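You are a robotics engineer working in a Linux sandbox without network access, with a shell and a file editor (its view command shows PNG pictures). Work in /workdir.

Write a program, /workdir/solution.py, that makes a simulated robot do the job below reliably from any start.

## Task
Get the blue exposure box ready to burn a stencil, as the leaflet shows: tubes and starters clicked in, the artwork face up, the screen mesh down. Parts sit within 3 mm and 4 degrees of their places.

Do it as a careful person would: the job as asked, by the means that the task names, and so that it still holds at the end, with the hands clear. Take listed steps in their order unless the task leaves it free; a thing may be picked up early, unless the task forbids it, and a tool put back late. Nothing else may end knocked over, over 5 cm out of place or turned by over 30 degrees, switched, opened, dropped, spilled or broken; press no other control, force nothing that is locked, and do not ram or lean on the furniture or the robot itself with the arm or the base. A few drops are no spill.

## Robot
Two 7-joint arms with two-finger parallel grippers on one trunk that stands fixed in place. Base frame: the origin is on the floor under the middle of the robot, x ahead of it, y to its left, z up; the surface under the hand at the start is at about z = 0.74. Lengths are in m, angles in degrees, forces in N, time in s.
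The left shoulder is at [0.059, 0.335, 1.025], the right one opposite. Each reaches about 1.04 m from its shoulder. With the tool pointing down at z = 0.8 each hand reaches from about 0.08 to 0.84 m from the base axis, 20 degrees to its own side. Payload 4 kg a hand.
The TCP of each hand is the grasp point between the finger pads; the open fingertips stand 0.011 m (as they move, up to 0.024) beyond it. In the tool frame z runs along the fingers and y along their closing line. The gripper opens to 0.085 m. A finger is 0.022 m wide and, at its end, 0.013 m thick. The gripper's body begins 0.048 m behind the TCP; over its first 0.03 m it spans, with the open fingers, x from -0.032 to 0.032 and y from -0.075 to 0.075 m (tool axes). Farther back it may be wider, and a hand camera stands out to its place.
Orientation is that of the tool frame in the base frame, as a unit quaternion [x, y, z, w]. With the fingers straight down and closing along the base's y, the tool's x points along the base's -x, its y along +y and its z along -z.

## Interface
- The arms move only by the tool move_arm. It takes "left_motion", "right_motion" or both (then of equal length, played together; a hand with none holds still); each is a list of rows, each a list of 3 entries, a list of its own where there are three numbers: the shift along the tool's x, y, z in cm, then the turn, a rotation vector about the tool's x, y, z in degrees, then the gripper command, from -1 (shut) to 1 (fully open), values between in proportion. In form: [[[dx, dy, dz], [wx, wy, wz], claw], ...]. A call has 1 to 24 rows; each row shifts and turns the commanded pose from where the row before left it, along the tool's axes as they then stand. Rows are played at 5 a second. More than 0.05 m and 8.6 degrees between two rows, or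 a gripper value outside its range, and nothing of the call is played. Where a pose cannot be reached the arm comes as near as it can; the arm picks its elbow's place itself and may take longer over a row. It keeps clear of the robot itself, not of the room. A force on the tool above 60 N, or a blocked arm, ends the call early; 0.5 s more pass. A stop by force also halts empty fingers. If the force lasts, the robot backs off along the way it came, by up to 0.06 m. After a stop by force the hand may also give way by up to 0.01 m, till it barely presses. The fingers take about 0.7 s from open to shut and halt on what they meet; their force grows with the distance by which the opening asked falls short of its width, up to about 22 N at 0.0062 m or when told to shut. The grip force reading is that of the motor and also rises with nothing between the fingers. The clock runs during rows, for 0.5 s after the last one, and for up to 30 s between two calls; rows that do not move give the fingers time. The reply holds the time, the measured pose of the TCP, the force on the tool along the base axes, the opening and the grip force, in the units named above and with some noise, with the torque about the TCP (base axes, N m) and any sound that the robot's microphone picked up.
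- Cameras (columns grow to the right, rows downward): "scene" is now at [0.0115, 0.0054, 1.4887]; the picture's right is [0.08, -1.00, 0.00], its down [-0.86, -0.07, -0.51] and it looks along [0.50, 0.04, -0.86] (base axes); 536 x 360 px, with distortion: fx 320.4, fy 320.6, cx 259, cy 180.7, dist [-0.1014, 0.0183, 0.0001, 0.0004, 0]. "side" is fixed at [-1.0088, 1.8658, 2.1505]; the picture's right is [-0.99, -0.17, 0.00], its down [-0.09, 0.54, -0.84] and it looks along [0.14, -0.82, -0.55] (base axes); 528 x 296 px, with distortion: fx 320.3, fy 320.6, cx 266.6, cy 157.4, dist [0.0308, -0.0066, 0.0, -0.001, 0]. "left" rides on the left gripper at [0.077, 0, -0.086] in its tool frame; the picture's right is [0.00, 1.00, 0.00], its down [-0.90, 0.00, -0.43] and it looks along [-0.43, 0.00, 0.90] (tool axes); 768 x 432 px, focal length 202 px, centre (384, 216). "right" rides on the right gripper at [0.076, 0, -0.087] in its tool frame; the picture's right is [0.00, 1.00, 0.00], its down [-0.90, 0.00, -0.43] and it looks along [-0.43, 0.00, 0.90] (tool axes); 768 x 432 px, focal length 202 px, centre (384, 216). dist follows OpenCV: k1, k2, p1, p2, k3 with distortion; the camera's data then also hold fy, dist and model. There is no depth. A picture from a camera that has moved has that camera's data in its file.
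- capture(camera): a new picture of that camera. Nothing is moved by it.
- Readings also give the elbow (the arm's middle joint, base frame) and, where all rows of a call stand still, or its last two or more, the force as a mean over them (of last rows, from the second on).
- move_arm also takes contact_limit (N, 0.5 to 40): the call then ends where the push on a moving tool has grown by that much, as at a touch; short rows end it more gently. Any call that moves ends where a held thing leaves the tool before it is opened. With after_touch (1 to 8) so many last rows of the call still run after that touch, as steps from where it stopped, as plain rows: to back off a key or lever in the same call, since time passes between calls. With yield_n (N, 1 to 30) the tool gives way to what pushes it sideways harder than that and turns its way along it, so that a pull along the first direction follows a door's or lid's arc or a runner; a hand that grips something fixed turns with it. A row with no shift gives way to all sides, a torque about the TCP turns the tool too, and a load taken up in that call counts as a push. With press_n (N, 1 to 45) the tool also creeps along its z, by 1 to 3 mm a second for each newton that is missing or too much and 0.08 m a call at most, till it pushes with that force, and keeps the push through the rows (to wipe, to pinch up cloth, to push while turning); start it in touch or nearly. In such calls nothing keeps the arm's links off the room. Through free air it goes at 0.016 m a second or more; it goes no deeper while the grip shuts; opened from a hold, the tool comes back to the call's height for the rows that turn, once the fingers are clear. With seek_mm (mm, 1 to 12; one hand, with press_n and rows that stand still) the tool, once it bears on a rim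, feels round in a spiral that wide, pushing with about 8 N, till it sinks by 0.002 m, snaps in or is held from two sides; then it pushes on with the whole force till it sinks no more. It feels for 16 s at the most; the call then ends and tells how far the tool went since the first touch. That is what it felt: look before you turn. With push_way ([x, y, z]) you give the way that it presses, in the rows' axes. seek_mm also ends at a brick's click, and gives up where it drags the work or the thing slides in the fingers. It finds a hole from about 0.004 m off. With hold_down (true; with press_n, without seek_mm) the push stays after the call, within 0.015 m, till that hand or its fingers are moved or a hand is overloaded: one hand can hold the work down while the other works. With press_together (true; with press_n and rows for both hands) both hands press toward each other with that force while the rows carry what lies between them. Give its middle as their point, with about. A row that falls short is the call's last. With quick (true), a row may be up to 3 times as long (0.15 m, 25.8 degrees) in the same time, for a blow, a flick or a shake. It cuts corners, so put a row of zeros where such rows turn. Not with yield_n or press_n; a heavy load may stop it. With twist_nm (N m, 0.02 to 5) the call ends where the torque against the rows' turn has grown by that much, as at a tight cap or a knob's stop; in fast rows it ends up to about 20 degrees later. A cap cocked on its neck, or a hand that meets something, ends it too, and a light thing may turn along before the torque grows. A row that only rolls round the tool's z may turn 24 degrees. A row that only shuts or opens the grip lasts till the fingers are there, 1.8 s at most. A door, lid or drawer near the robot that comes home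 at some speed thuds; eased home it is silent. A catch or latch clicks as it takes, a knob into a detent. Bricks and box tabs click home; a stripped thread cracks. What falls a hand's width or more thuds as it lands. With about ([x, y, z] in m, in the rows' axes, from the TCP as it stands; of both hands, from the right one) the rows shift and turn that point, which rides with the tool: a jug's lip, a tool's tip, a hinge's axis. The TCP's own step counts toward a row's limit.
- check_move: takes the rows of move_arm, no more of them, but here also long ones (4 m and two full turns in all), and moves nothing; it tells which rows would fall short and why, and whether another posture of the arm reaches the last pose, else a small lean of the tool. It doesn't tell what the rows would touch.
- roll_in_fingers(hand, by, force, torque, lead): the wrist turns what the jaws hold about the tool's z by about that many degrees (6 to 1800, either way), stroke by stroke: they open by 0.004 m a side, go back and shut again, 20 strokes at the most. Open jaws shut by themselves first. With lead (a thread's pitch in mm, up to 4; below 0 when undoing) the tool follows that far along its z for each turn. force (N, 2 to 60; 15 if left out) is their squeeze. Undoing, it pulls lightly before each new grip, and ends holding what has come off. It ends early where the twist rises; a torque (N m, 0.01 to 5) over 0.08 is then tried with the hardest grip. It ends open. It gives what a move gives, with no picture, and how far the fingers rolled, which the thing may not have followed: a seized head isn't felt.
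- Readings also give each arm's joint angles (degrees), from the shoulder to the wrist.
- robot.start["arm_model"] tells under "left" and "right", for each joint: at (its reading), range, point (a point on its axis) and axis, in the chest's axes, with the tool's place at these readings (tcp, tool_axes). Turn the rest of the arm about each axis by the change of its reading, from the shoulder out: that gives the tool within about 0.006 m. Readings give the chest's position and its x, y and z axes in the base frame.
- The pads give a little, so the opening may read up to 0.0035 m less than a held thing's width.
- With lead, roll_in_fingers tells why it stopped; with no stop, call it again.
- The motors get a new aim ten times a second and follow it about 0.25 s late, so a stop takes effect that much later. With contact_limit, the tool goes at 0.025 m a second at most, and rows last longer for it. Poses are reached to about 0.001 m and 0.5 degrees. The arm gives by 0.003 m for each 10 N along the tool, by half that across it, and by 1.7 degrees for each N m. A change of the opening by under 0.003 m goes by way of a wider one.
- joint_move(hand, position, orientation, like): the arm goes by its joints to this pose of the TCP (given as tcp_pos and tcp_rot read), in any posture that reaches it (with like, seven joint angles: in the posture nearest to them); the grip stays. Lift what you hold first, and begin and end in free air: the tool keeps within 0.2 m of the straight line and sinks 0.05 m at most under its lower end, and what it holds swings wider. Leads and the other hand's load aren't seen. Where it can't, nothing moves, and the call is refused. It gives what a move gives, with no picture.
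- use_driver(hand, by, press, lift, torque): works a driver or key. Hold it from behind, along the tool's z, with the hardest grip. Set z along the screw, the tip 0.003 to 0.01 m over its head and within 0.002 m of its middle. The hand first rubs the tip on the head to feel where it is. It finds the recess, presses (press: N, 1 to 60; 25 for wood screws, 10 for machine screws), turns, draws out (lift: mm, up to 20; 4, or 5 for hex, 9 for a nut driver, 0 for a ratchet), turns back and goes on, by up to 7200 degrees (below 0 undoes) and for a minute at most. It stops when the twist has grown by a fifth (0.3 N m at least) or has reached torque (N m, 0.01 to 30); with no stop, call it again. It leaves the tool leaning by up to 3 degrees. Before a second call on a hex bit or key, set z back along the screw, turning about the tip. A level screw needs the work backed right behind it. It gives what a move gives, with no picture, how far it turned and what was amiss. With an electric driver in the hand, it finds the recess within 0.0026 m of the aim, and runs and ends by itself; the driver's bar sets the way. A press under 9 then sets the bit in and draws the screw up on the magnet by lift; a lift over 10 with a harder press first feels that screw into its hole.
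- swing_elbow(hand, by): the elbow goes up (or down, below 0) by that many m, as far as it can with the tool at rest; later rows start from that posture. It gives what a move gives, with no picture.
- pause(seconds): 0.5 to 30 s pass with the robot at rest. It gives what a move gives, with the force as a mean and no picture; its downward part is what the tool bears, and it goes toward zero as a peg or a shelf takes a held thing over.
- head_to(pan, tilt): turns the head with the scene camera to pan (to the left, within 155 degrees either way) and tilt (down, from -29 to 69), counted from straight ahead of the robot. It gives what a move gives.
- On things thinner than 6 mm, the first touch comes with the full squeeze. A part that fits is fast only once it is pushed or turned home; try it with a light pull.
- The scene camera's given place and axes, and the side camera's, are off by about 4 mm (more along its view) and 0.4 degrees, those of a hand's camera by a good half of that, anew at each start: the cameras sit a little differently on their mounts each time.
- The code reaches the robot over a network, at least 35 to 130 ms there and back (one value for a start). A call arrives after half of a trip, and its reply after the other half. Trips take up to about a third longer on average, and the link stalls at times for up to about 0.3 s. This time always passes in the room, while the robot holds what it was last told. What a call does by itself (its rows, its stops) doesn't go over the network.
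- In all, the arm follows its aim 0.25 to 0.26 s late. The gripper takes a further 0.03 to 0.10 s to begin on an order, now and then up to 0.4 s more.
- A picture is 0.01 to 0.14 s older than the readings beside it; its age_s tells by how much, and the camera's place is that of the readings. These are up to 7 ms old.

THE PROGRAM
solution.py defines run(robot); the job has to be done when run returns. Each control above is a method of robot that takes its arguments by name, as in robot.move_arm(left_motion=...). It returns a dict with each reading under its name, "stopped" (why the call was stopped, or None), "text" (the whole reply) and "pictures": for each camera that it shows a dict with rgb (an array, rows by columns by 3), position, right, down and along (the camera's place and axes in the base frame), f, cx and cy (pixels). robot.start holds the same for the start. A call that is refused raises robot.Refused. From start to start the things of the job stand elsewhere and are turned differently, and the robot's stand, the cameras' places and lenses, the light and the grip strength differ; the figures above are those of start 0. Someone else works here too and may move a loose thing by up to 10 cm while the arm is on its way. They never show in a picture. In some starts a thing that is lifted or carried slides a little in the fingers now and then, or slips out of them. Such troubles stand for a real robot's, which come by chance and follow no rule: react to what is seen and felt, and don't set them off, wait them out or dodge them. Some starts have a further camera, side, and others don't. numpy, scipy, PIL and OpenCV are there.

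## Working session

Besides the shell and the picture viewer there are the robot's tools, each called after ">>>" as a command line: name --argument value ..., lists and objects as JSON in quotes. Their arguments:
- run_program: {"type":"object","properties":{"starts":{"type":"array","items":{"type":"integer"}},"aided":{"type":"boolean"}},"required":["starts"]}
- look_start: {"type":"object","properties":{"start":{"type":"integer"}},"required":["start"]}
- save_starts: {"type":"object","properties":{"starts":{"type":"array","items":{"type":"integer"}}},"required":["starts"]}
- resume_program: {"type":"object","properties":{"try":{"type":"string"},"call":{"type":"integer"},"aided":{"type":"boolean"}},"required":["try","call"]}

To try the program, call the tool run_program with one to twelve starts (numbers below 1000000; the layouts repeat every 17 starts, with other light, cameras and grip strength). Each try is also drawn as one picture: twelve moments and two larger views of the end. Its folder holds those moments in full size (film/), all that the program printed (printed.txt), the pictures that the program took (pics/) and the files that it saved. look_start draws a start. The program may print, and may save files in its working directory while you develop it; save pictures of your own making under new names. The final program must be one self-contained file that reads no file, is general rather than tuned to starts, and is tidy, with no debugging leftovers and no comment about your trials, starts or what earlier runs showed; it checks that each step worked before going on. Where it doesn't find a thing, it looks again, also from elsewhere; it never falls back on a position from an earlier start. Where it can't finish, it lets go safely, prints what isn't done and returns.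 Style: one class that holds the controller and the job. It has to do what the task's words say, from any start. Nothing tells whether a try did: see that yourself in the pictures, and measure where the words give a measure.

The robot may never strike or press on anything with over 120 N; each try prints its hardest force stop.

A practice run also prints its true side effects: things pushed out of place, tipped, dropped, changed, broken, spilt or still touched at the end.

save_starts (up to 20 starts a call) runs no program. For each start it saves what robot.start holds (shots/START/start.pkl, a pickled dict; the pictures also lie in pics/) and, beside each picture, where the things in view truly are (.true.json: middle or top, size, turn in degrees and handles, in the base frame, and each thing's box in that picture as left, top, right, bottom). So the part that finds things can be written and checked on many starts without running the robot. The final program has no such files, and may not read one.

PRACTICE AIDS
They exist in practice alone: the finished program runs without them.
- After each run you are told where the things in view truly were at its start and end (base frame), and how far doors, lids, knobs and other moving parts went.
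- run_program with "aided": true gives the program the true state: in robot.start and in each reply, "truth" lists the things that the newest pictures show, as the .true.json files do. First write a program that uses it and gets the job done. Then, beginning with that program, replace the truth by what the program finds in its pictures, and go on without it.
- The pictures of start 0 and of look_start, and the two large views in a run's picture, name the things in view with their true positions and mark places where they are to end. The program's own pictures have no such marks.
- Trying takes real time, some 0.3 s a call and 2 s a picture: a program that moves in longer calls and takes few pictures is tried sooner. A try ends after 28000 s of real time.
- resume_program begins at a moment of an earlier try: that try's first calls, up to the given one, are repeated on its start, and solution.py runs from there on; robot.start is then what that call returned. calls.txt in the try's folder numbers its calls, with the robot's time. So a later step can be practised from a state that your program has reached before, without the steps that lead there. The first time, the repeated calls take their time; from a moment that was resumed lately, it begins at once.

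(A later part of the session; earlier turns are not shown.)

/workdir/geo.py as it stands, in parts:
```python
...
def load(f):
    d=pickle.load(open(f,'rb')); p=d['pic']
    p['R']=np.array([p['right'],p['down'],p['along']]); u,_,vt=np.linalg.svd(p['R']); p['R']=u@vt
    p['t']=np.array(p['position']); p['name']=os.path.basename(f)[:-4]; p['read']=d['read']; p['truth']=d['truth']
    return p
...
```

```bash
cd /workdir; cat fitlib.py; cat meas.py
```

```text
import numpy as np, cv2
from types import SimpleNamespace
from scipy.spatial.transform import Rotation
MM=0.001
def pose(place=(0,0,0), yaw=0.0, turn=None):
    T=np.eye(4)
    T[:3,:3]=Rotation.from_euler('z',yaw,degrees=True).as_matrix() if turn is None else turn
    T[:3,3]=place
    return T
def carry(T,P): return np.asarray(P,float)@T[:3,:3].T+T[:3,3]
def nudge(T,x):
    """T turned about its own origin by x[:3] and shifted by x[3:] (outer axes)"""
    return pose(T[:3,3]+x[3:6],turn=Rotation.from_rotvec(x[:3]).as_matrix()@T[:3,:3])
def loop(corners,z):
    return [((*a,z),(*b,z)) for a,b in zip(corners,corners[1:]+corners[:1])]
def oblong(x0,x1,y0,y1): return [(x0,y0),(x1,y0),(x1,y1),(x0,y1)]
def prism(corners,z0,z1):
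    return loop(corners,z0)+loop(corners,z1)+[((*c,z0),(*c,z1)) for c in corners]
def block_edges(b): return prism(oblong(*b[:4]),*b[4:])
def mirrored(b):
    x0,x1,y0,y1,z0,z1=b
    return [b,(-x1,-x0,y0,y1,z0,z1)]
def walls(X,Y,x,y,z0,z1):
    return [(x,X,-Y,Y,z0,z1),(-X,-x,-Y,Y,z0,z1),(-X,X,y,Y,z0,z1),(-X,X,-Y,-y,z0,z1)]
def build(lines=(),blocks=(),drums=(),circles=(),step=3.0):
    P,D=[],[]
    for a,b in lines:
        a,b=np.array(a,float),np.array(b,float); L=np.linalg.norm(b-a); n=int(L/step+0.013)
        for s in (np.arange(n)+0.5)/max(n,1):
            P.append(a+(b-a)*s); D.append((b-a)/L)
    circles=list(circles)
    for x,y,bore,r,z0,z1 in drums:
        circles+=[(x,y,r,z0),(x,y,r,z1)]+([(x,y,bore,z0),(x,y,bore,z1)] if bore else [])
    for x,y,r,z in circles:
        n=max(16,int(2*np.pi*r/step+0.013))
        for a in np.arange(n)*2*np.pi/n:
            P.append((x+r*np.cos(a),y+r*np.sin(a),z)); D.append((-np.sin(a),np.cos(a),0))
    return SimpleNamespace(points=np.array(P)*MM,ways=np.array(D),blocks=np.array(blocks,float).reshape(-1,6)*MM,drums=np.array(drums,float).reshape(-1,6)*MM,step=step*MM)
def samples(shape,eye):
    P,D=[shape.points],[shape.ways]
    for x,y,_,r,z0,z1 in shape.drums:
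        d=np.hypot(eye[0]-x,eye[1]-y)
        a=np.arctan2(eye[1]-y,eye[0]-x)+np.array([-1,1])*np.arccos(min(1,r/max(d,1e-6)))
        n=int((z1-z0)/shape.step+0.013)
        for b in a:
            z=z0+(z1-z0)*(np.arange(n)+0.5)/max(n,1)
            P.append(np.c_[np.full(n,x+r*np.cos(b)),np.full(n,y+r*np.sin(b)),z]); D.append(np.tile([0,0,1.0],(n,1)))
    return np.vstack(P),np.vstack(D)
def hidden(shape,P,eye,skin=0.15*MM):
    d=eye-P; d=np.where(np.abs(d)<1e-9,1e-9,d)
    out=np.zeros(len(P),bool)
    if len(shape.blocks):
        a=(shape.blocks[:,None,0::2]+skin-P)/d; b=(shape.blocks[:,None,1::2]-skin-P)/d
        near=np.minimum(a,b).max(2); far=np.maximum(a,b).min(2)
        out|=((near<far)&(far>0)&(near<1)).any(0)
    for x,y,bore,r,z0,z1 in shape.drums:
        a=(z0+skin-P[:,2])/d[:,2]; b=(z1-skin-P[:,2])/d[:,2]
        t0=np.clip(np.minimum(a,b),0,1); t1=np.clip(np.maximum(a,b),0,1)
        o=P[:,:2]-(x,y); e=d[:,:2]
        tm=np.clip(-(o*e).sum(1)/(e*e).sum(1),t0,t1)
        rad=[np.linalg.norm(o+e*t[:,None],axis=1) for t in (t0,t1,tm)]
        out|=(t1>t0)&(rad[2]<r-skin)&(np.maximum(rad[0],rad[1])>bore+skin)
    return out
def pixel(view,X):
    c=(np.asarray(X)-view.T[:3,3])@view.T[:3,:3]
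    return c[...,:2]/np.maximum(c[...,2:],1e-3)*view.f+view.centre
def pick(img,uv):
    uv=np.asarray(uv,np.float32)
    return cv2.remap(img,uv[...,0],uv[...,1],cv2.INTER_LINEAR,borderMode=cv2.BORDER_REPLICATE)
def make_view(p,free=None):
    R=np.array([p['right'],p['down'],p['along']]).T
    R=Rotation.from_matrix(R).as_matrix()
    rgb=cv2.GaussianBlur(p['rgb'].astype(np.float32),(0,0),0.6)
    if free is None:
        free=np.ones(rgb.shape[:2],np.uint8)
    gx=cv2.Scharr(rgb,cv2.CV_32F,1,0)/32; gy=cv2.Scharr(rgb,cv2.CV_32F,0,1)/32
    return SimpleNamespace(T=pose(p['position'],turn=R),f=p['f'],centre=np.array([p['cx'],p['cy']]),rgb=rgb,gx=gx,gy=gy,free=free,raw=p['rgb'])
def match(view,shape,T,reach,others=()):
    eye=carry(np.linalg.inv(T),view.T[:3,3])
    P,D=samples(shape,eye)
    X=carry(T,P); uv=pixel(view,X)
    h,w=view.free.shape
    ok=(uv[:,0]>3)&(uv[:,0]<w-4)&(uv[:,1]>3)&(uv[:,1]<h-4)
    ok[ok]=view.free[uv[ok,1].astype(int),uv[ok,0].astype(int)]>0
    ok[ok]=~hidden(shape,P[ok],eye)
    for other,To in others:
        inv=np.linalg.inv(To)
        ok[ok]=~hidden(other,carry(inv,X[ok]),carry(inv,view.T[:3,3]))
    idx=np.flatnonzero(ok)
    if not len(idx): return None
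    P,uv=P[idx],uv[idx]
    t=pixel(view,carry(T,P+D[idx]*1e-4))-uv
    t/=np.linalg.norm(t,axis=1,keepdims=True)+1e-12
    n=np.c_[t[:,1],-t[:,0]]
    s=np.arange(-reach-0.5,reach+0.51,0.5)
    q=uv[:,None]+n[:,None]*s[:,None]
    gx,gy=pick(view.gx,q),pick(view.gy,q)
    across=np.linalg.norm(gx*n[:,None,:1]+gy*n[:,None,1:],axis=2)
    along=np.linalg.norm(gx*t[:,None,:1]+gy*t[:,None,1:],axis=2)
    m=across[:,1:-1]
    peak=(m>=across[:,:-2])&(m>across[:,2:])&(m>2*along[:,1:-1])
    merit=peak*m/(m+8)*np.exp(-0.5*(s[1:-1]/reach)**2*2)
    k=merit.argmax(1); i=np.arange(len(k))
    a,b,c=across[i,k],across[i,k+1],across[i,k+2]
    off=s[k+1]+0.25*np.clip((a-c)/np.minimum(a-2*b+c,-1e-6),-1,1)
    sure=peak[i,k]*b**2/(b**2+16)
    return SimpleNamespace(idx=idx,P=P,n=n,at=uv+n*off[:,None],off=off,sure=sure)
from fitlib import *
import geo, glob, pickle, sys
from scipy.optimize import least_squares
def gmask(raw):
    m=np.ones(raw.shape[:2],np.uint8)
    for sx in (1,-1):
        poly=np.array([(0,335),(60,335),(75,330),(62,275),(66,236),(100,236),(160,290),(215,296),(330,432),(0,432)],float)
        poly[:,0]=384+sx*poly[:,0]
        cv2.fillPoly(m,[poly.astype(np.int32)],0)
    return m
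def V(f):
    p=geo.load(f); v=make_view(p,gmask(p['rgb'])); v.name=p['name']; v.T0=v.T.copy(); v.read=p['read']; return v
def cam(v,x): v.T=v.T0@nudge(np.eye(4),x)
def box(p):
    hold=[];
    for y in (p['y1'],p['y2']):
        for b in [(p['ex0'],p['ex1'],y-p['ew'],y+p['ew'],p['floor'],p['ez']),(p['bx0'],p['ex0'],y-p['ew'],y+p['ew'],p['floor'],p['bz']),
                  (p['jx0'],p['jx1'],y+p['jy0'],y+p['jy1'],p['bz'],p['jz']),(p['jx0'],p['jx1'],y-p['jy1'],y-p['jy0'],p['bz'],p['jz'])]:
            hold+=mirrored(b)
    L=prism(oblong(-110,110,-85,85),0,62)+loop(oblong(-p['ix'],p['ix'],-p['iy'],p['iy']),62)+loop(oblong(-p['ix'],p['ix'],-p['iy'],p['iy']),p['floor'])
    for b in hold: L+=block_edges(b)
    return build(L,walls(110,85,p['ix'],p['iy'],0,62)+hold+[(-110,110,-85,85,0,p['floor'])],[(s*p['sx'],p['sy'],p['bore'],p['sr'],p['floor'],p['sz']) for s in (1,-1)],step=2.0)
BOX=dict(y1=4,y2=48,ex0=70,ex1=82,ew=12,floor=14,ez=40,bx0=52,bz=22,jx0=56,jx1=63,jy0=9,jy1=12,jz=34,ix=104,iy=79,sx=45,sy=-47,bore=11.4,sr=15.5,sz=23)
def cross(X,Y,x,y): return [(X,-Y),(X,Y),(x,Y),(x,y),(-x,y),(-x,Y),(-X,Y),(-X,-Y),(-x,-Y),(-x,-y),(x,-y),(x,-Y)]
def deck(p):
    bl=mirrored((p['cx0'],p['cx1'],-p['cy'],p['cy'],p['top'],31))
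    for s in (1,-1): bl+=mirrored((p['sx0'],p['sx1'],*sorted((s*p['sy0'],s*p['sy1'])),p['top'],p['sz']))
    L=prism(oblong(-110,110,-85,85),p['under'],p['top'])+loop(cross(p['rx'],p['ry'],p['nx'],p['ny']),p['top'])+loop(cross(p['wx'],p['wy'],p['nx'],p['ny']),p['ledge'])
    for b in bl: L+=block_edges(b)
    return build(L,bl+walls(110,85,p['rx'],p['ny'],p['under'],p['top'])+[b for s in (1,-1) for b in mirrored((p['nx'],110,*sorted((s*p['ry'],s*85)),p['under'],p['top']))],step=2.0)
DECK=dict(top=11,under=5,cx0=92,cx1=104,cy=40,sx0=52,sx1=84,sy0=67,sy1=77,sz=21,rx=56,ry=29,nx=16,ny=46,wx=50,wy=23,ledge=5)
def screen(p):
    L=prism(oblong(-90,90,-65,65),0,20)+loop(oblong(-p['ix'],p['ix'],-p['iy'],p['iy']),20)+loop(oblong(-p['mx'],p['mx'],-p['my'],p['my']),p['mz'])
    return build(L,walls(90,65,p['ix'],p['iy'],0,20),step=2.0)
SCREEN=dict(ix=68,iy=43,mx=64,my=39,mz=1)
def pad(p):
    b=(-66.5,66.5,-41.5,41.5,p['foam'],p['top']); f=(-p['fx'],p['fx'],-p['fy'],p['fy'],0,p['foam'])
    return build(block_edges(b)+loop(oblong(*f[:4]),0),[b,f],[(0,0,0,p['kr'],p['top'],55)]+[(s*p['px'],0,0,p['pr'],p['top'],p['pz']) for s in (1,-1)],step=2.0)
PAD=dict(foam=15,top=25,fx=66.5,fy=41.5,kr=8,px=42,pr=4,pz=48)
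def weight(p): return build(drums=[(0,0,p['bore'],p['r'],0,20)],step=1.5)
WEIGHT=dict(bore=5.3,r=21)
def starter(p): return build(drums=[(0,0,0,p['r'],0,36)],step=1.5)
STARTER=dict(r=10.5)
def tube(p): return build(drums=[(0,0,0,p['r'],-p['g'],p['g']),(0,0,0,p['c'],p['g'],68),(0,0,0,p['c'],-68,-p['g'])],step=1.5)
TUBE=dict(r=8,c=7.5,g=59)
def art(p):
    b=(-55,55,-28,28,0,6)
    return build(block_edges(b),[b],circles=[(s*p['x'],0,r,6) for s in (1,-1) for r in (p['r'],p['ri'])],step=2.0)
ART=dict(x=25,r=21.5,ri=18)
def solve(views,fn,par,T,he,free_he=False,free_pose=(2,3,4),reaches=(4,3,2,2,1.5,1.5),fix=()):
    keys=[k for k in par if k not in fix]; par=dict(par)
    for it,reach in enumerate(reaches):
        sh=fn(par)
        for v in views: cam(v,he)
        ms=[match(v,sh,T,reach) for v in views]
        fp=list(free_pose)
        def un(x):
            q=dict(par); q.update({k:par[k]+d for k,d in zip(keys,x)})
            d=np.zeros(6); d[fp]=x[len(keys):len(keys)+len(fp)]*1e-3
            return q,nudge(T,d),he+(x[-6:]*1e-3 if free_he else 0)
        def res(x):
            q,T2,h=un(x); s=fn(q); r=[]
            for v,m in zip(views,ms):
                if m is None: continue
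                cam(v,h); P=samples(s,carry(np.linalg.inv(T2),v.T[:3,3]))[0]
                r.append(((pixel(v,carry(T2,P[m.idx]))-m.at)*m.n).sum(1))
            return np.concatenate(r)
        n=len(keys)+len(fp)+6*free_he; x=np.zeros(n); r0=res(x)
        J=np.stack([(res(np.eye(n)[i]*1e-4)-r0)/1e-4 for i in range(n)],1)
        su=np.concatenate([m.sure for m in ms if m is not None])
        for k in range(8):
            r=r0+J@x; w=su/(1+(r/(reach*0.3))**2)**2
            pr=np.full(n,0.02); pr[:len(keys)]=0.5 if it>0 else 1e3
            H=(J.T*w)@J+np.diag(pr); x=-np.linalg.solve(H,(J.T*w)@r0)
        par,T,he=un(x)
    for v in views: cam(v,he)
    print(fn.__name__,'n',len(r),'inl %.2f'%np.mean(su*(abs(r)<0.7)),'mad %.2f'%np.median(abs(r[su>0.5])),'pose',T[:3,3].round(4),Rotation.from_matrix(T[:3,:3]).as_euler('ZYX',degrees=True).round(2),'he',np.degrees(he[:3]).round(2),(he[3:]*1e3).round(2))
    print('   ',{k:round(float(v),1) for k,v in par.items()})
    return par,T,he
def draw(v,sh,T,S=3,others=()):
    m=match(v,sh,T,1.5,others); uv=pixel(v,carry(T,m.P))
    im=cv2.resize(v.raw[:,:,::-1],None,fx=S,fy=S,interpolation=cv2.INTER_CUBIC)
    for p,o,s in zip(uv,m.off,m.sure):
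        cv2.circle(im,tuple(((p+0.5)*S-0.5).round().astype(int)),1,(0,255,0) if s>0.5 and abs(o)<0.7 else (0,0,255),-1)
    lo=np.maximum((uv.min(0)-8)*S,0).astype(int); hi=((uv.max(0)+8)*S).astype(int)
    return im[lo[1]:hi[1],lo[0]:hi[0]][::-1,::-1]
def sheet(ims,name,cols=2,W=950):
    ims=[cv2.resize(i,None,fx=min(W/i.shape[1],W*0.7/i.shape[0]),fy=min(W/i.shape[1],W*0.7/i.shape[0]),interpolation=cv2.INTER_AREA) for i in ims]
    H=max(i.shape[0] for i in ims)
    ims=[np.pad(i,((0,H-i.shape[0]),(0,W-i.shape[1]),(0,0))) for i in ims]
    while len(ims)%cols: ims.append(ims[0]*0)
    cv2.imwrite(name,np.vstack([np.hstack(ims[i:i+cols]) for i in range(0,len(ims),cols)]))
if __name__=='__main__':
    d='runs/004_start0/'; G=lambda n:[V(f) for f in sorted(glob.glob(d+n+'*.pkl'))]
    ims=[]
    vs=G('box'); p,Tb,hl=solve(vs,box,BOX,pose([0.469,0.058,0.74],92),np.array([0,0,0,-0.0005,0.0035,0]),True); ims.append(draw(vs[0],box(p),Tb))
    vs=G('rbox'); _,_,hr=solve(vs,box,p,Tb,np.array([0,0,0,-0.0025,0,0]),True,fix=list(p),reaches=(6,5,4,3,2,1.5,1.5))
    vs=G('deck'); p,T,_=solve(vs,deck,DECK,pose([0.65,0.48,0.758],-120),hl); ims.append(draw(vs[-1],deck(p),T))
    vs=G('screen'); p,T,_=solve(vs,screen,SCREEN,pose([0.656,-0.209,0.758],-91),hr);ims.append(draw(vs[0],screen(p),T))
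    vs=G('pad'); p,T,_=solve(vs,pad,PAD,pose([0.613,0.085,0.74],90),hl); ims.append(draw(vs[1],pad(p),T))
    vs=G('wt'); p,T,_=solve(vs,weight,WEIGHT,pose([0.693,0.186,0.74],0),hl,free_pose=(3,4))
    vs=G('starter'); p,T,_=solve(vs,starter,STARTER,pose([0.467,-0.432,0.74],0),hr,free_pose=(3,4))
    vs=G('tube'); p,T,_=solve(vs,tube,TUBE,pose([0.406,-0.166,0.76],-91)@pose(turn=Rotation.from_euler('y',90,degrees=True).as_matrix()),hr,free_pose=(2,3,4,5));ims.append(draw(vs[-1],tube(p),T))
    vs=G('art'); p,T,_=solve(vs,art,ART,pose([0.462,0.41,0.758],-90),hl);ims.append(draw(vs[0],art(p),T))
    pickle.dump({'left':hl,'right':hr},open('he0.pkl','wb'))
    sheet(ims,'v/a.png',2,900)
```

```bash
cd /workdir; cat base.py; cat body.py; cat g1.py; cat g2.py; cat geo.py
```

```text
import numpy as np, cv2, pickle, time, os
from scipy.spatial.transform import Rotation as Rot
np.set_printoptions(precision=4, suppress=True, linewidth=160)
def down(yaw, pitch=0.0):
    """tool pointing down; yaw: heading of the camera's forward (deg); pitch: fingers lean forward"""
    return Rot.from_euler('z', yaw, degrees=True) * Rot.from_euler('y', 180-pitch, degrees=True)
class B:
    def __init__(s, robot):
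        s.r=robot; s.last=robot.start; s.grip={'left':1.0,'right':1.0}; s.n=0; s.shots=[]; s.cmd={h:s.pose(h) for h in('left','right')}
    def pose(s,h):
        return np.array(s.last[h+'_tcp_pos']), Rot.from_quat(s.last[h+'_tcp_rot'])
    def rows(s,h,p,R,g,step=0.045,turn=8.0):
        p0,R0=s.cmd[h]
        rv=(R0.inv()*R).as_rotvec()
        n=int(max(1,np.ceil(np.linalg.norm(p-p0)/step),np.ceil(np.degrees(np.linalg.norm(rv))/turn)))
        out=[]
        for i in range(n):
            Ri=R0*Rot.from_rotvec(rv*i/n)
            out.append([list(map(float,Ri.inv().apply((p-p0)/n)*100)),list(map(float,np.degrees(rv)/n)),float(g)])
        return out
    def go(s,h,p,R=None,g=None,step=0.045,turn=8.0,hold=0,**kw):
        if g is not None: s.grip[h]=g
        if R is None: R=s.cmd[h][1]
        p=np.array(p,float)
        rows=s.rows(h,p,R,s.grip[h],step,turn)+[[[0,0,0],[0,0,0],float(s.grip[h])]]*hold
        for i in range(0,len(rows),24):
            s.last=s.r.move_arm(**{h+'_motion':rows[i:i+24]},**kw)
            if s.last['stopped']: break
        q,Q=s.pose(h)
        s.cmd[h]=(q,Q) if s.last['stopped'] else (p,R)
        print('go',h,p,'err mm',(q-p)*1000,'deg',np.degrees((Q*R.inv()).as_rotvec()),'F',s.last[h+'_contact_force'],'gap',s.last[h+'_finger_gap'],'J',np.round(s.last[h+'_joint angles']).astype(int),s.last['stopped'],'t',s.last['clock'], s.extra())
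        return s.last
    def extra(s):
        keep=[l for l in s.last['text'].split('\n') if not l.startswith(('left_','right_','clock','chest','head pan','left joints allow','right joints allow'))]
        return ' / '.join(keep)
    def shot(s,c,name):
        r=s.r.capture(camera=c)
        p=r['pictures'][c]
        cv2.imwrite(name+'.png',p['rgb'][:,:,::-1])
        pickle.dump({'pic':p,'truth':r.get('truth'),'read':{k:v for k,v in r.items() if k not in('pictures','truth')}},open(name+'.pkl','wb'))
        return p

    def wait(s,t=0.5):
        s.last=s.r.pause(seconds=t)
        for h in('left','right'):
            q,Q=s.pose(h); p,R=s.cmd[h]
            print('  wait',h,'err',(q-p)*1000,np.degrees((Q*R.inv()).as_rotvec()),s.last[h+'_contact_force'],end='')
        print(s.extra())
    def fine(s,h,p,R,n=4,tol=0.0003):
        p=np.array(p,float); o=[]
        for i in range(n):
            q,Q=s.pose(h); e=p-q; o.append((e*1000).round(1).tolist())
            if np.linalg.norm(e)<tol: break
            c,C=s.cmd[h]
            s.last=s.r.move_arm(**{h+'_motion':s.rows(h,c+e,R*Q.inv()*C,s.grip[h])})
            s.cmd[h]=(c+e,R*Q.inv()*C)
        print('  fine',o,((p-s.pose(h)[0])*1000).round(1))
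    def rel(s,h,d,g=None,**kw):
        c,C=s.cmd[h]
        if g is not None: s.grip[h]=g
        hold=kw.pop('hold',0); step=kw.pop('step',0.045)
        s.last=s.r.move_arm(**{h+'_motion':s.rows(h,c+np.array(d),C,s.grip[h],step)+[[[0,0,0],[0,0,0],float(s.grip[h])]]*hold},**kw)
        q,Q=s.pose(h)
        s.cmd[h]=(q,Q) if s.last['stopped'] or 'press_n' in kw else (c+np.array(d),C)
        print('rel',d,kw,'->',q,'F',s.last[h+'_contact_force'],'T',s.last[h+'_torque'],'gap',s.last[h+'_finger_gap'],s.last[h+'_grasp_force'],s.last['stopped'],'t',s.last['clock'],s.extra())
def G(mm): return mm/85*2-1
def tip(g): return 0.011+0.05715*(np.sqrt(1-(g/114.3-0.0924)**2)-0.7593)
def short(s): return (s or '')[:60]
class C(B):
    def fine(s,h,p,R,n=8,tol=0.00045):
        p=np.array(p,float); o=[]
        for i in range(n):
            q,Q=s.pose(h); e=p-q
            if np.linalg.norm(e[:2])<tol and abs(e[2])<0.001: break
            c,C=s.cmd[h]; k=1 if i==0 else 0.6
            Rn=R*Q.inv()*C if i==0 else C
            s.last=s.r.move_arm(**{h+'_motion':s.rows(h,c+e*k,Rn,s.grip[h])})
            s.cmd[h]=(c+e*k,Rn)
        print('  fine',i,((p-s.pose(h)[0])*1000).round(1))
    def rel(s,h,d,g=None,**kw):
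        c,C=s.cmd[h]
        if g is not None: s.grip[h]=g
        hold=kw.pop('hold',0); step=kw.pop('step',0.045)
        s.last=s.r.move_arm(**{h+'_motion':s.rows(h,c+np.array(d),C,s.grip[h],step)+[[[0,0,0],[0,0,0],float(s.grip[h])]]*hold},**kw)
        q,Q=s.pose(h)
        s.cmd[h]=(q,C) if s.last['stopped'] or 'press_n' in kw else (c+np.array(d),C)
        print('rel',d,kw,'->',q,'F',s.last[h+'_contact_force'],'T',s.last[h+'_torque'],'gap',s.last[h+'_finger_gap'],s.last[h+'_grasp_force'],s.extra().replace('the force on the tool changed by as much as was asked; the commanded pose now lies on the row\'s line, as far along as the tool got','touch'))
    def to(s,h,p,R,g=None,up=0.0):
        p=np.array(p,float)+[0,0,up]
        p0,R0=s.cmd[h]
        import io,contextlib
        with contextlib.redirect_stdout(io.StringIO()): s.go(h,p,R,g)
        if s.last['stopped'] or s.extra(): print('!!',p,s.last['stopped'],s.extra())
    def pick(s,h,p,R,gap,name,lift=0.08):
        s.to(h,p,R,G(gap),0.07); s.to(h,p,R,None,0.004); s.fine(h,p,R); s.rel(h,[0,0,0],-1); s.rel(h,[0,0,lift],hold=3); s.shot(h,name+'_held')
def run(robot):
    b=C(robot)
    b.go('left',[0.45,0.4,1.05])
    h='right'
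    Rb=Rot.from_euler('z',91.52,degrees=True); c=np.array([0.4685,0.0578,0.74])
    def tube(src,yaw,row,lean,name,tilt=0):
        d=tip(16)-0.006
        b.pick(h,np.array(src)+[0,0,d],down(yaw),36,name)
        R=Rot.from_rotvec(Rb.apply([np.radians(lean),0,0]))*down(91.52-180)
        p=c+Rb.apply([0,row,0.033])-R.apply([0,0,d])
        b.to(h,p,R,up=0.08); b.to(h,p,R,up=0.014); b.fine(h,p+[0,0,0.014],R); b.shot(h,name+'_near')
        print('seat',p)
        b.rel(h,[0,0,-0.02],contact_limit=3,step=0.002)
        for i in range(8):
            b.rel(h,[0,0,-0.001],hold=2)
            if 'click' in b.extra() or b.last[h+'_contact_force'][2]>20: break
        b.rel(h,[0,0,0],press_n=20,hold=6,push_way=list(R.inv().apply([0,0,-1])))
        for i in range(4): b.rel(h,[0,0,0.0008],hold=2)
        b.rel(h,[0,0,-0.002],hold=2)
        b.rel(h,[0,0,0],G(26))
        b.rel(h,[0,0,0.08]); b.shot(h,name+'_after')
    tube([0.4062,-0.166,0.760],-91,0.046,15,'t1')
    # starter
    def starter(src,x,name):
        d=tip(21)-0.016+0.036
        b.pick(h,np.array(src)+[0,0,d],down(-178.5),40,name)
        R=down(-178.5)
        p=c+Rb.apply([x,-0.0464,0.015+d])
        b.to(h,p,R,up=0.08); b.to(h,p,R,up=0.012); b.fine(h,p+[0,0,0.011],R); b.shot(h,name+'_near')
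        print('seat',p)
        b.rel(h,[0,0,-0.02],contact_limit=3,step=0.002)
        b.rel(h,[0,0,0],press_n=20,hold=2,seek_mm=3)
        for i in range(4): b.rel(h,[0,0,0.0008],hold=2)
        b.rel(h,[0,0,-0.002],hold=2)
        b.rel(h,[0,0,0],G(31))
        b.rel(h,[0,0,0.08]); b.shot(h,name+'_after')
    starter([0.472,-0.369,0.74],-0.0452,'s1')
    starter([0.467,-0.432,0.74],0.0452,'s2')
from meas import *
he=pickle.load(open('he0.pkl','rb'))
def tip(g): return 10.8+57.5*(np.sqrt(1-((g/2-5.7)/57.5)**2)-0.768)
print([round(tip(g),1) for g in (0,21,42,56,70,85)])
def toolT(v,h): return pose(v.read[h+'_tcp_pos'],turn=Rotation.from_quat(v.read[h+'_tcp_rot']).as_matrix())
def pieces(gap):
    g,t=gap/2,tip(gap); a=np.arcsin((g-5.7)/57.5)-0.695
    ky,kz=30.6+31.8*np.cos(-a-0.13),-83.5+31.8*np.sin(-a-0.13)
    out=[]
    for s in (1,-1):
        for w,pts in ((11,[(g,t),(g+8,t),(g+13,t-3),(g+17,t-38),(g,t-38)]),(14,[(g+2,t-38),(g+20,t-36),(g+32,t-46),(g+32,t-58),(g+2,t-52)]),
                      (19.5,[(g+1,t-44),(g+8,t-37),(g+15,t-44),(21,-80),(6,-80)]),(14,[(g+19,t-51),(g+32,t-46),(ky+7,kz),(ky+7,kz-8),(ky-8,kz-8)])):
            out.append(np.array([(x,s*y,z) for y,z in pts for x in (w,-w)]))
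    out.append(np.array([(x,y,z) for x,z in ((18,-63),(-18,-63),(32,-72),(38,-95)) for y in (-38,38)]))
    return [p*MM for p in out]

S0=pickle.load(open('shots/0/start.pkl','rb'))
MG={}
for h in('left','right'):
    v=make_view(S0['pictures'][h]); v.read=S0; MG[h]=np.linalg.inv(toolT(v,h))@v.T
if __name__=='__main__':
    ims=[]
    for f,h,gap in (('runs/004_start0/box_0_0.pkl','left',85.2),('runs/005_start0/gap85.pkl','right',85.2),('runs/005_start0/gap42.pkl','right',42),('runs/005_start0/gap16.pkl','right',16)):
        v=V(f); T=v.T0@np.linalg.inv(MG[h]); cam(v,he[h]); print((np.linalg.inv(T)@v.T)[:3,3]*1000)
        im=cv2.resize((255*(v.raw[:,:,::-1]/255.)**0.5).astype(np.uint8),None,fx=2,fy=2,interpolation=cv2.INTER_CUBIC)
        for p in pieces(gap):
            uv=pixel(v,carry(T,p))*2+0.5
            cv2.polylines(im,[cv2.convexHull(uv.astype(np.int32))],True,(0,255,0),1)
        ims.append(im[420:,268:1268])
    cv2.imwrite('v/a.png',np.vstack([np.hstack(ims[:2]),np.hstack(ims[2:])]))
from g1 import *
import warnings; warnings.simplefilter('ignore')
def fingers(p):
    L=[]
    for s in (1,-1):
        g=s*p['g']; o=s*(p['g']+p['th']); w,t=p['w'],p['t']
        L+=[((w,g,t),(w,o,t)),((w,g,t),(-p['w2'],g,t)),((-p['w2'],g,t),(-p['w2'],g,t-33)),((w,g,t),(w,g,t-33)),((w,o,t),(w,o,t-12))]
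    return build(L,step=1.0)
d='runs/004_start0/'; G=lambda n:[V(f) for f in sorted(glob.glob(d+n+'*.pkl'))]
ims=[]
for h,ns in (('left',['box','deck','art']),('right',['screen','tube','rbox','starter'])):
    vs=[v for n in ns for v in G(n)]
    p=dict(geo.load(d+'box_0_0.pkl')); p['rgb']=np.mean([v.raw for v in vs],0).astype(np.uint8)
    v=make_view(p); v.T0=MG[h]
    par,T,_=solve([v],fingers,dict(g=42.6,th=7,w=11,w2=11,t=8.5),np.eye(4),he[h],free_pose=(4,),fix=('w',),reaches=(4,3,2,2,1.5,1.5,1.5))
    ims.append(draw(v,fingers(par),T,5))
sheet(ims,'v/a.png',1,1000)
import numpy as np, cv2, pickle, glob, os
from scipy.spatial.transform import Rotation as Rot
from scipy.optimize import least_squares
np.set_printoptions(precision=4, suppress=True, linewidth=160)
def load(f):
    d=pickle.load(open(f,'rb')); p=d['pic']
    p['R']=np.array([p['right'],p['down'],p['along']]); u,_,vt=np.linalg.svd(p['R']); p['R']=u@vt
    p['t']=np.array(p['position']); p['name']=os.path.basename(f)[:-4]; p['read']=d['read']; p['truth']=d['truth']
    return p
def corr(p,x):
    q=dict(p); q['R']=Rot.from_rotvec(x[:3]).as_matrix()@p['R']; q['t']=p['t']+p['R'].T@x[3:6]
    if len(x)>6: q['f']=p['f']*(1+x[6])
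    return q
def proj(p,X):
    c=(np.asarray(X)-p['t'])@p['R'].T
    return np.stack([c[...,0]/c[...,2]*p['f']+p['cx'],c[...,1]/c[...,2]*p['f']+p['cy']],-1)
def ray(p,uv):
    uv=np.asarray(uv,float)
    d=np.stack([(uv[...,0]-p['cx'])/p['f'],(uv[...,1]-p['cy'])/p['f'],np.ones(uv.shape[:-1])],-1)@p['R']
    return d/np.linalg.norm(d,axis=-1,keepdims=True)
def frame(c,yaw):
    R=Rot.from_euler('z',yaw,degrees=True).as_matrix(); return np.array(c,float),R
def ortho(p,F,z,xr,yr,s=0.00025):
    xs=np.arange(xr[0],xr[1],s); ys=np.arange(yr[1],yr[0],-s)
    X,Y=np.meshgrid(xs,ys); P=np.stack([X,Y,np.full_like(X,z)],-1)@F[1].T+F[0]
    uv=proj(p,P).astype(np.float32)
    return cv2.remap(p['rgb'][:,:,::-1].copy(),uv[...,0],uv[...,1],cv2.INTER_CUBIC)
def ticks(im,xr,yr,s=0.00025,step=0.01):
    im=im.copy()
    for x in np.arange(np.ceil(xr[0]/step)*step,xr[1],step):
        u=int(round((x-xr[0])/s)); cv2.line(im,(u,0),(u,8),(0,255,255),1); cv2.putText(im,'%d'%round(x*1000),(u-10,20),0,0.35,(0,255,255),1)
        for y in np.arange(np.ceil(yr[0]/step)*step,yr[1],step):
            v=int(round((yr[1]-y)/s)); cv2.circle(im,(u,v),1,(0,0,255),-1)
    for y in np.arange(np.ceil(yr[0]/step)*step,yr[1],step):
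        v=int(round((yr[1]-y)/s)); cv2.line(im,(0,v),(8,v),(0,255,255),1); cv2.putText(im,'%d'%round(y*1000),(10,v+4),0,0.35,(0,255,255),1)
    return im
```

View /workdir/start0/pics/000_scene.png

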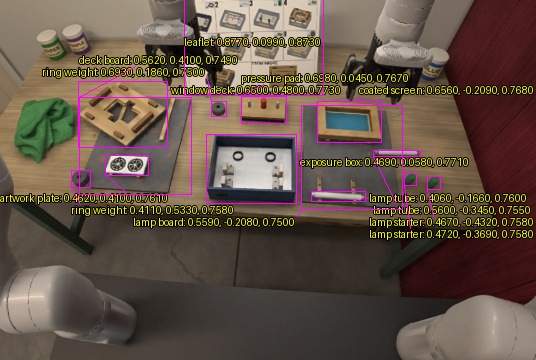

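```bash
cd /workdir; ls shots/0 shots/0/pics runs runs/007_start0; cat shots/0/pics/*scene.true.json | head -c 5000; python -c "
import pickle
s=pickle.load(open('shots/0/start.pkl','rb'))
print(s.keys()); print(s['text']); print(s['arm_model']); print({k:(v if k!='rgb' else v.shape) for k,v in s['pictures']['scene'].items()})
print({k:(v if k!='rgb' else v.shape) for k,v in s['pictures']['left'].items()})
"; python -c "import scipy,cv2,numpy,sys; print(scipy.__version__,cv2.__version__,numpy.__version__,sys.version)"
```

```text
runs:
002_start4
003_start0
004_start0
005_start0
006_start0
007_start0

runs/007_start0:
calls.txt
film
film.png
pics
printed.txt
s1_after.pkl
s1_after.png
s1_held.pkl
s1_held.png
s1_near.pkl
s1_near.png
s2_after.pkl
s2_after.png
s2_held.pkl
s2_held.png
s2_near.pkl
s2_near.png
solution.py
t1_after.pkl
t1_after.png
t1_held.pkl
t1_held.png
t1_near.pkl
t1_near.png

shots/0:
pics
start.pkl

shots/0/pics:
000_left.json
000_left.png
000_left.true.json
000_right.json
000_right.png
000_right.true.json
000_scene.json
000_scene.png
000_scene.true.json
000_side.json
000_side.png
000_side.true.json
{"time_s": 0.0, "things": [{"name": "exposure box", "centre": [0.469, 0.058, 0.771], "size": [0.22, 0.17, 0.062], "yaw": 92.0, "tilt": 0, "foot_top_z": [0.74, 0.802], "box": [206, 134, 296, 203]}, {"name": "window deck", "centre": [0.65, 0.48, 0.773], "size": [0.22, 0.17, 0.031], "yaw": -120.0, "tilt": 0, "foot_top_z": [0.758, 0.789], "box": [78, 81, 167, 147]}, {"name": "artwork plate", "centre": [0.462, 0.41, 0.761], "size": [0.11, 0.056, 0.006], "yaw": -90.0, "tilt": 0, "foot_top_z": [0.758, 0.764], "box": [105, 155, 148, 175]}, {"name": "coated screen", "centre": [0.656, -0.209, 0.768], "size": [0.18, 0.13, 0.02], "yaw": -91.0, "tilt": 0, "foot_top_z": [0.758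, 0.778], "box": [317, 101, 381, 142]}, {"name": "pressure pad", "centre": [0.698, 0.045, 0.767], "size": [0.133, 0.083, 0.055], "yaw": 90.0, "tilt": 0, "foot_top_z": [0.74, 0.795], "box": [241, 96, 286, 123]}, {"name": "ring weight", "centre": [0.411, 0.533, 0.758], "size": [0.042, 0.042, 0.02], "yaw": 10.0, "tilt": 0, "foot_top_z": [0.748, 0.768], "box": [71, 170, 90, 187]}, {"name": "ring weight", "centre": [0.693, 0.186, 0.75], "size": [0.042, 0.042, 0.02], "yaw": 7.0, "tilt": 0, "foot_top_z": [0.74, 0.76], "box": [211, 101, 226, 116]}, {"name": "lamp tube", "centre": [0.406, -0.166, 0.76], "size": [0.136, 0.016, 0.016], "yaw": -91.0, "tilt": 3, "foot_top_z": [0.752, 0.768], "box": [311, 191, 365, 201]}, {"name": "lamp tube", "centre": [0.56, -0.345, 0.755], "size": [0.136, 0.016, 0.016], "yaw": 97.0, "tilt": 10, "foot_top_z": [0.739, 0.771], "box": [373, 150, 420, 156]}, {"name": "lamp starter", "centre": [0.467, -0.432, 0.758], "size": [0.021, 0.021, 0.036], "yaw": 155.0, "tilt": 0, "foot_top_z": [0.74, 0.776], "box": [427, 176, 440, 189]}, {"name": "lamp starter", "centre": [0.472, -0.369, 0.758], "size": [0.021, 0.021, 0.036], "yaw": 23.0, "tilt": 0, "foot_top_z": [0.74, 0.776], "box": [404, 173, 416, 185]}, {"name": "lamp board", "centre": [0.559, -0.208, 0.75], "size": [0.26, 0.34, 0.02], "yaw": -91.0, "tilt": 0, "foot_top_z": [0.74, 0.76], "box": [301, 105, 402, 209]}, {"name": "deck board", "centre": [0.562, 0.41, 0.749], "size": [0.26, 0.34, 0.018], "yaw": -90.0, "tilt": 0, "foot_top_z": [0.74, 0.758], "box": [79, 97, 191, 194]}, {"name": "leaflet", "centre": [0.877, 0.099, 0.873], "size": [0.42, 0.193, 0.265], "yaw": -83.0, "tilt": 0, "foot_top_z": [0.74, 1.005], "box": [184, -12, 323, 95]}]}dict_keys(['stopped', 'text', 'clock', 'left_tcp_pos', 'left_tcp_rot',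 'left_contact_force', 'left_torque', 'left_finger_gap', 'left_grasp_force', 'left_joint angles', 'left_elbow', 'right_tcp_pos', 'right_tcp_rot', 'right_contact_force', 'right_torque', 'right_finger_gap', 'right_grasp_force', 'right_joint angles', 'right_elbow', 'chest position', 'chest axes', 'head pan, tilt', 'pictures', 'arm_model'])
clock: 0.0
left_tcp_pos: [0.5103, 0.1869, 1.0329]
left_tcp_rot: [0.0, 1.0, 0.0, 0.0]
left_contact_force: [0.1, 0.8, 0.5]
left_torque: [0.03, 0.01, -0.05]
left_finger_gap: 0.0852
left_grasp_force: 0.1
left_joint angles: [-12.4, 31.5, -51.2, 78.3, 24.3, 81.5, 141.9]
left_elbow: [0.2676, 0.3849, 1.3843]
right_tcp_pos: [0.5077, -0.1941, 1.0145]
right_tcp_rot: [0.0, 1.0, 0.0, 0.0]
right_contact_force: [0.1, -0.5, -0.9]
right_torque: [-0.03, 0.0, 0.01]
right_finger_gap: 0.0853
right_grasp_force: 0.1
right_joint angles: [-13.6, 31.6, -50.8, 81.7, 24.5, 78.2, 142.1]
right_elbow: [0.2704, -0.3877, 1.3845]
chest position: [-0.0001, -0.0002, 1.0246]
chest axes: [[1.0, 0.0, 0.0], [0.0, 1.0, 0.0], [0.0, 0.0, 1.0]]
head pan, tilt: [4.6, 59.6]
{'left': {'at': [-12.39, 31.49, -51.17, 78.29, 24.3, 81.49, 141.92], 'range': [[-175.0, 175.0], [-126.0, 126.0], [-175.0, 175.0], [2.0, 145.0], [-175.0, 175.0], [-117.0, 117.0], [-175.0, 175.0]], 'point': [[0.06, 0.33, -0.1284], [0.0588, 0.3353, 0.0], [0.1648, 0.3651, 0.1794], [0.2689, 0.3838, 0.3614], [0.4279, 0.2519, 0.3332], [0.5103, 0.1871, 0.3176], [0.5102, 0.187, 0.1501]], 'axis': [[0.0, 0.0, -1.0], [-0.2146, 0.9767, 0.0], [0.5102, 0.1121, 0.8527], [0.5142, 0.755, -0.4069], [0.7786, -0.6099, -0.1476], [0.6167, 0.7872, 0.0001], [0.0003, -0.0001, -1.0]], 'slides': [False, False, False, False, False, False, False], 'tcp': [0.5103, 0.187, 0.0081], 'tool_axes': [[-1.0, -0.0001, -0.0003], [-0.0001, 1.0, -0.0001],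 [0.0003, -0.0001, -1.0]]}, 'right': {'at': [-13.64, 31.57, -50.79, 81.71, 24.49, 78.16, 142.06], 'range': [[-175.0, 175.0], [-126.0, 126.0], [-175.0, 175.0], [2.0, 145.0], [-175.0, 175.0], [-117.0, 117.0], [-175.0, 175.0]], 'point': [[0.06, -0.33, -0.1284], [0.0587, -0.3352, 0.0], [0.1643, -0.3674, 0.1793], [0.2681, -0.3885, 0.3611], [0.4259, -0.2582, 0.321], [0.5076, -0.1943, 0.2994], [0.5076, -0.1941, 0.1319]], 'axis': [[0.0, 0.0, 1.0], [0.2358, 0.9718, 0.0], [-0.5087, 0.1235, -0.852], [-0.4925, 0.77, 0.4056], [-0.7722, -0.6016, 0.2046], [-0.6146, 0.7888, -0.0001], [-0.0006, -0.0002, 1.0]], 'slides': [False, False, False, False, False, False, False], 'tcp': [0.5077, -0.1941, -0.0101], 'tool_axes': [[-1.0, 0.0003, -0.0006], [0.0003, 1.0, 0.0003], [0.0006, 0.0002, -1.0]]}}
{'position': array([0.0115, 0.0054, 1.4887]), 'right': array([ 0.0799, -0.9968,  0.    ]), 'down': array([-0.86  , -0.0689, -0.5057]), 'along': array([ 0.5041,  0.0404, -0.8627]), 'f': 320.4, 'cx': 259.0, 'cy': 180.7, 'fy': 320.6, 'dist': array([-1.014e-01,  1.830e-02,  1.000e-04,  4.000e-04,  0.000e+00]), 'model': 'radial', 'age_s': 0.046, 'rgb': (360, 536, 3)}
{'position': array([0.4332, 0.1873, 1.1193]), 'right': array([-7.e-04,  1.e+00, -6.e-04]), 'down': array([9.030e-01, 9.000e-04, 4.298e-01]), 'along': array([ 4.298e-01, -3.000e-04, -9.030e-01]), 'f': 201.7, 'cx': 384.0, 'cy': 216.0, 'age_s': 0.052, 'rgb': (432, 768, 3)}
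1.16.1 4.12.0 2.3.5 3.13.15 (main, Aug  5 2026, 12:25:43) [GCC 15.3.0]
```

```bash
cd /workdir; cat > lay.py <<'E'
import json,glob,numpy as np,cv2
def things(s):
    out={}
    for f in glob.glob(f'shots/{s}/pics/*.true.json'):
        for t in json.load(open(f))['things']:
            out[(t['name'],tuple(t['centre']))]=t
    return list(out.values())
if __name__=='__main__':
    ims=[]
    col={'exposure box':(255,0,0),'window deck':(0,120,200),'artwork plate':(200,200,200),'coated screen':(200,200,0),'pressure pad':(0,0,255),'ring weight':(0,0,0),'lamp tube':(255,0,255),'lamp starter':(0,160,0),'lamp board':(150,150,150),'deck board':(150,150,150),'leaflet':(0,200,200)}
    for s in range(17):
        im=np.full((330,560,3),255,np.uint8); k=400
        P=lambda x,y:(int(280-y*k),int(400-x*k))
        for t in things(s):
            c=np.array(t['centre']); a=np.radians(t['yaw']); R=np.array([[np.cos(a),-np.sin(a)],[np.sin(a),np.cos(a)]])
            q=(np.array([[1,1],[1,-1],[-1,-1],[-1,1]])*np.array(t['size'][:2])/2)@R.T+c[:2]
            cv2.polylines(im,[np.array([P(*p) for p in q])],True,col.get(t['name'],(0,255,0)),1 if 'board' in t['name'] else 2)
            if t['tilt']>2: cv2.putText(im,str(t['tilt']),P(*c[:2]),0,0.45,(0,0,255),1)
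        cv2.putText(im,str(s),(5,20),0,0.7,(0,0,0),2); cv2.rectangle(im,(0,0),(559,329),(0,0,0),1)
        ims.append(im)
    ims.append(ims[0]*0)
    cv2.imwrite('v/a.png',np.vstack([np.hstack(ims[i:i+3]) for i in range(0,18,3)]))
E
python lay.py
```

```text
Traceback (most recent call last):
  File "/workdir/lay.py", line 15, in <module>
    c=np.array(t['centre']); a=np.radians(t['yaw']); R=np.array([[np.cos(a),-np.sin(a)],[np.sin(a),np.cos(a)]])
                                          ~^^^^^^^
KeyError: 'yaw'
```

View /workdir/v/a.png

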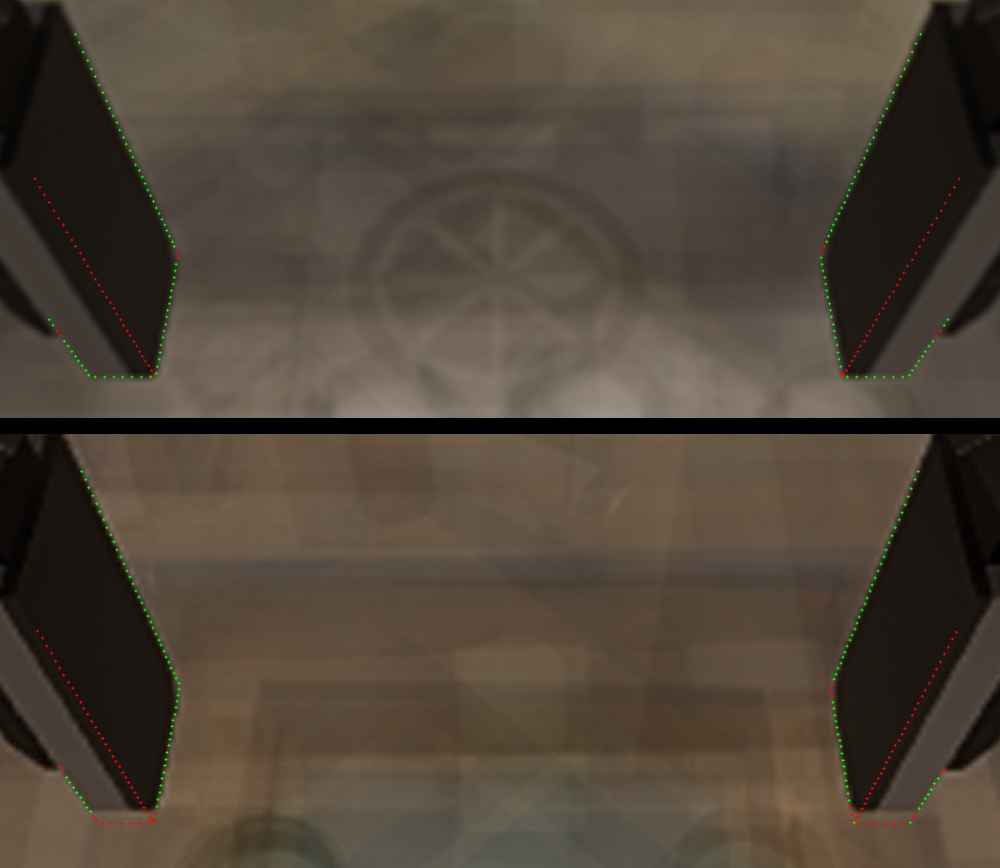

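View /workdir/shots/4/pics/000_left.png

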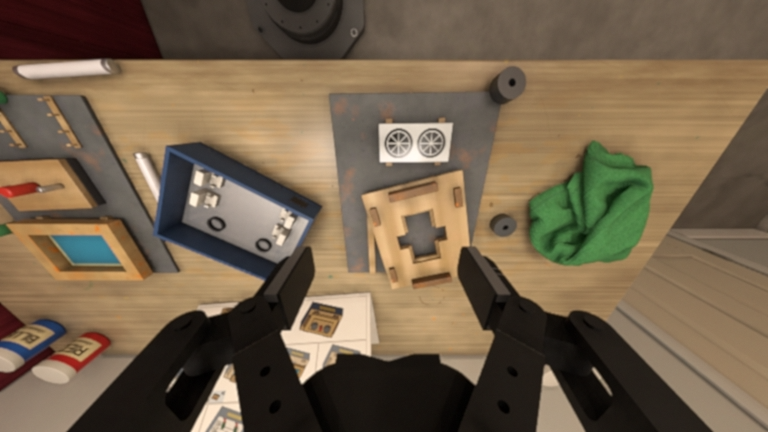

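```bash
cd /workdir; sed -i "s/c=np.array(t\['centre'\]); a=np.radians(t\['yaw'\])/c=np.array(t['centre']); a=np.radians(t.get('yaw',0))/; s/if t\['tilt'\]>2/if t.get('tilt',0)>2/" lay.py; python lay.py; python -c "
from lay import *
for s in range(17):
  for t in things(s):
    if 'yaw' not in t: print(s,t)
"
```

```text
3 {'name': 'green t-shirt', 'centre': [0.498, 0.738, 0.766], 'corners': [[0.388, 0.771, 0.748], [0.463, 0.626, 0.745], [0.577, 0.675, 0.771], [0.589, 0.836, 0.747]], 'top_z': 0.813, 'box': [542, 61, 690, 219]}
8 {'name': 'green t-shirt', 'centre': [0.548, 0.738, 0.766], 'corners': [[0.438, 0.771, 0.748], [0.513, 0.626, 0.745], [0.627, 0.675, 0.771], [0.639, 0.836, 0.747]], 'top_z': 0.813, 'box': [538, 101, 683, 248]}Traceback (most recent call last):
  File "/workdir/lay.py", line 16, in <module>
    q=(np.array([[1,1],[1,-1],[-1,-1],[-1,1]])*np.array(t['size'][:2])/2)@R.T+c[:2]
                                                        ~^^^^^^^^
KeyError: 'size'
```

View /workdir/v/a.png

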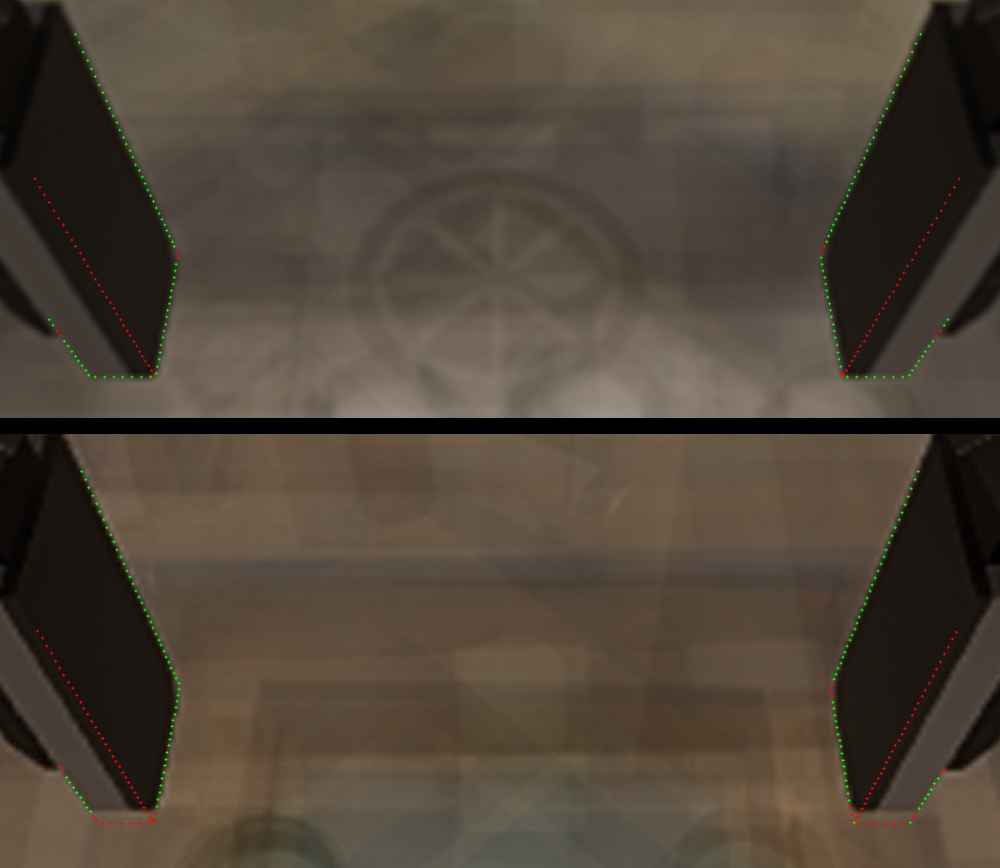

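```bash
cd /workdir; sed -i "s/            out\[(t\['name'\],tuple(t\['centre'\]))\]=t/            if 'size' in t: out[(t['name'],tuple(t['centre']))]=t/" lay.py; python lay.py && echo ok
```

```text
ok
```

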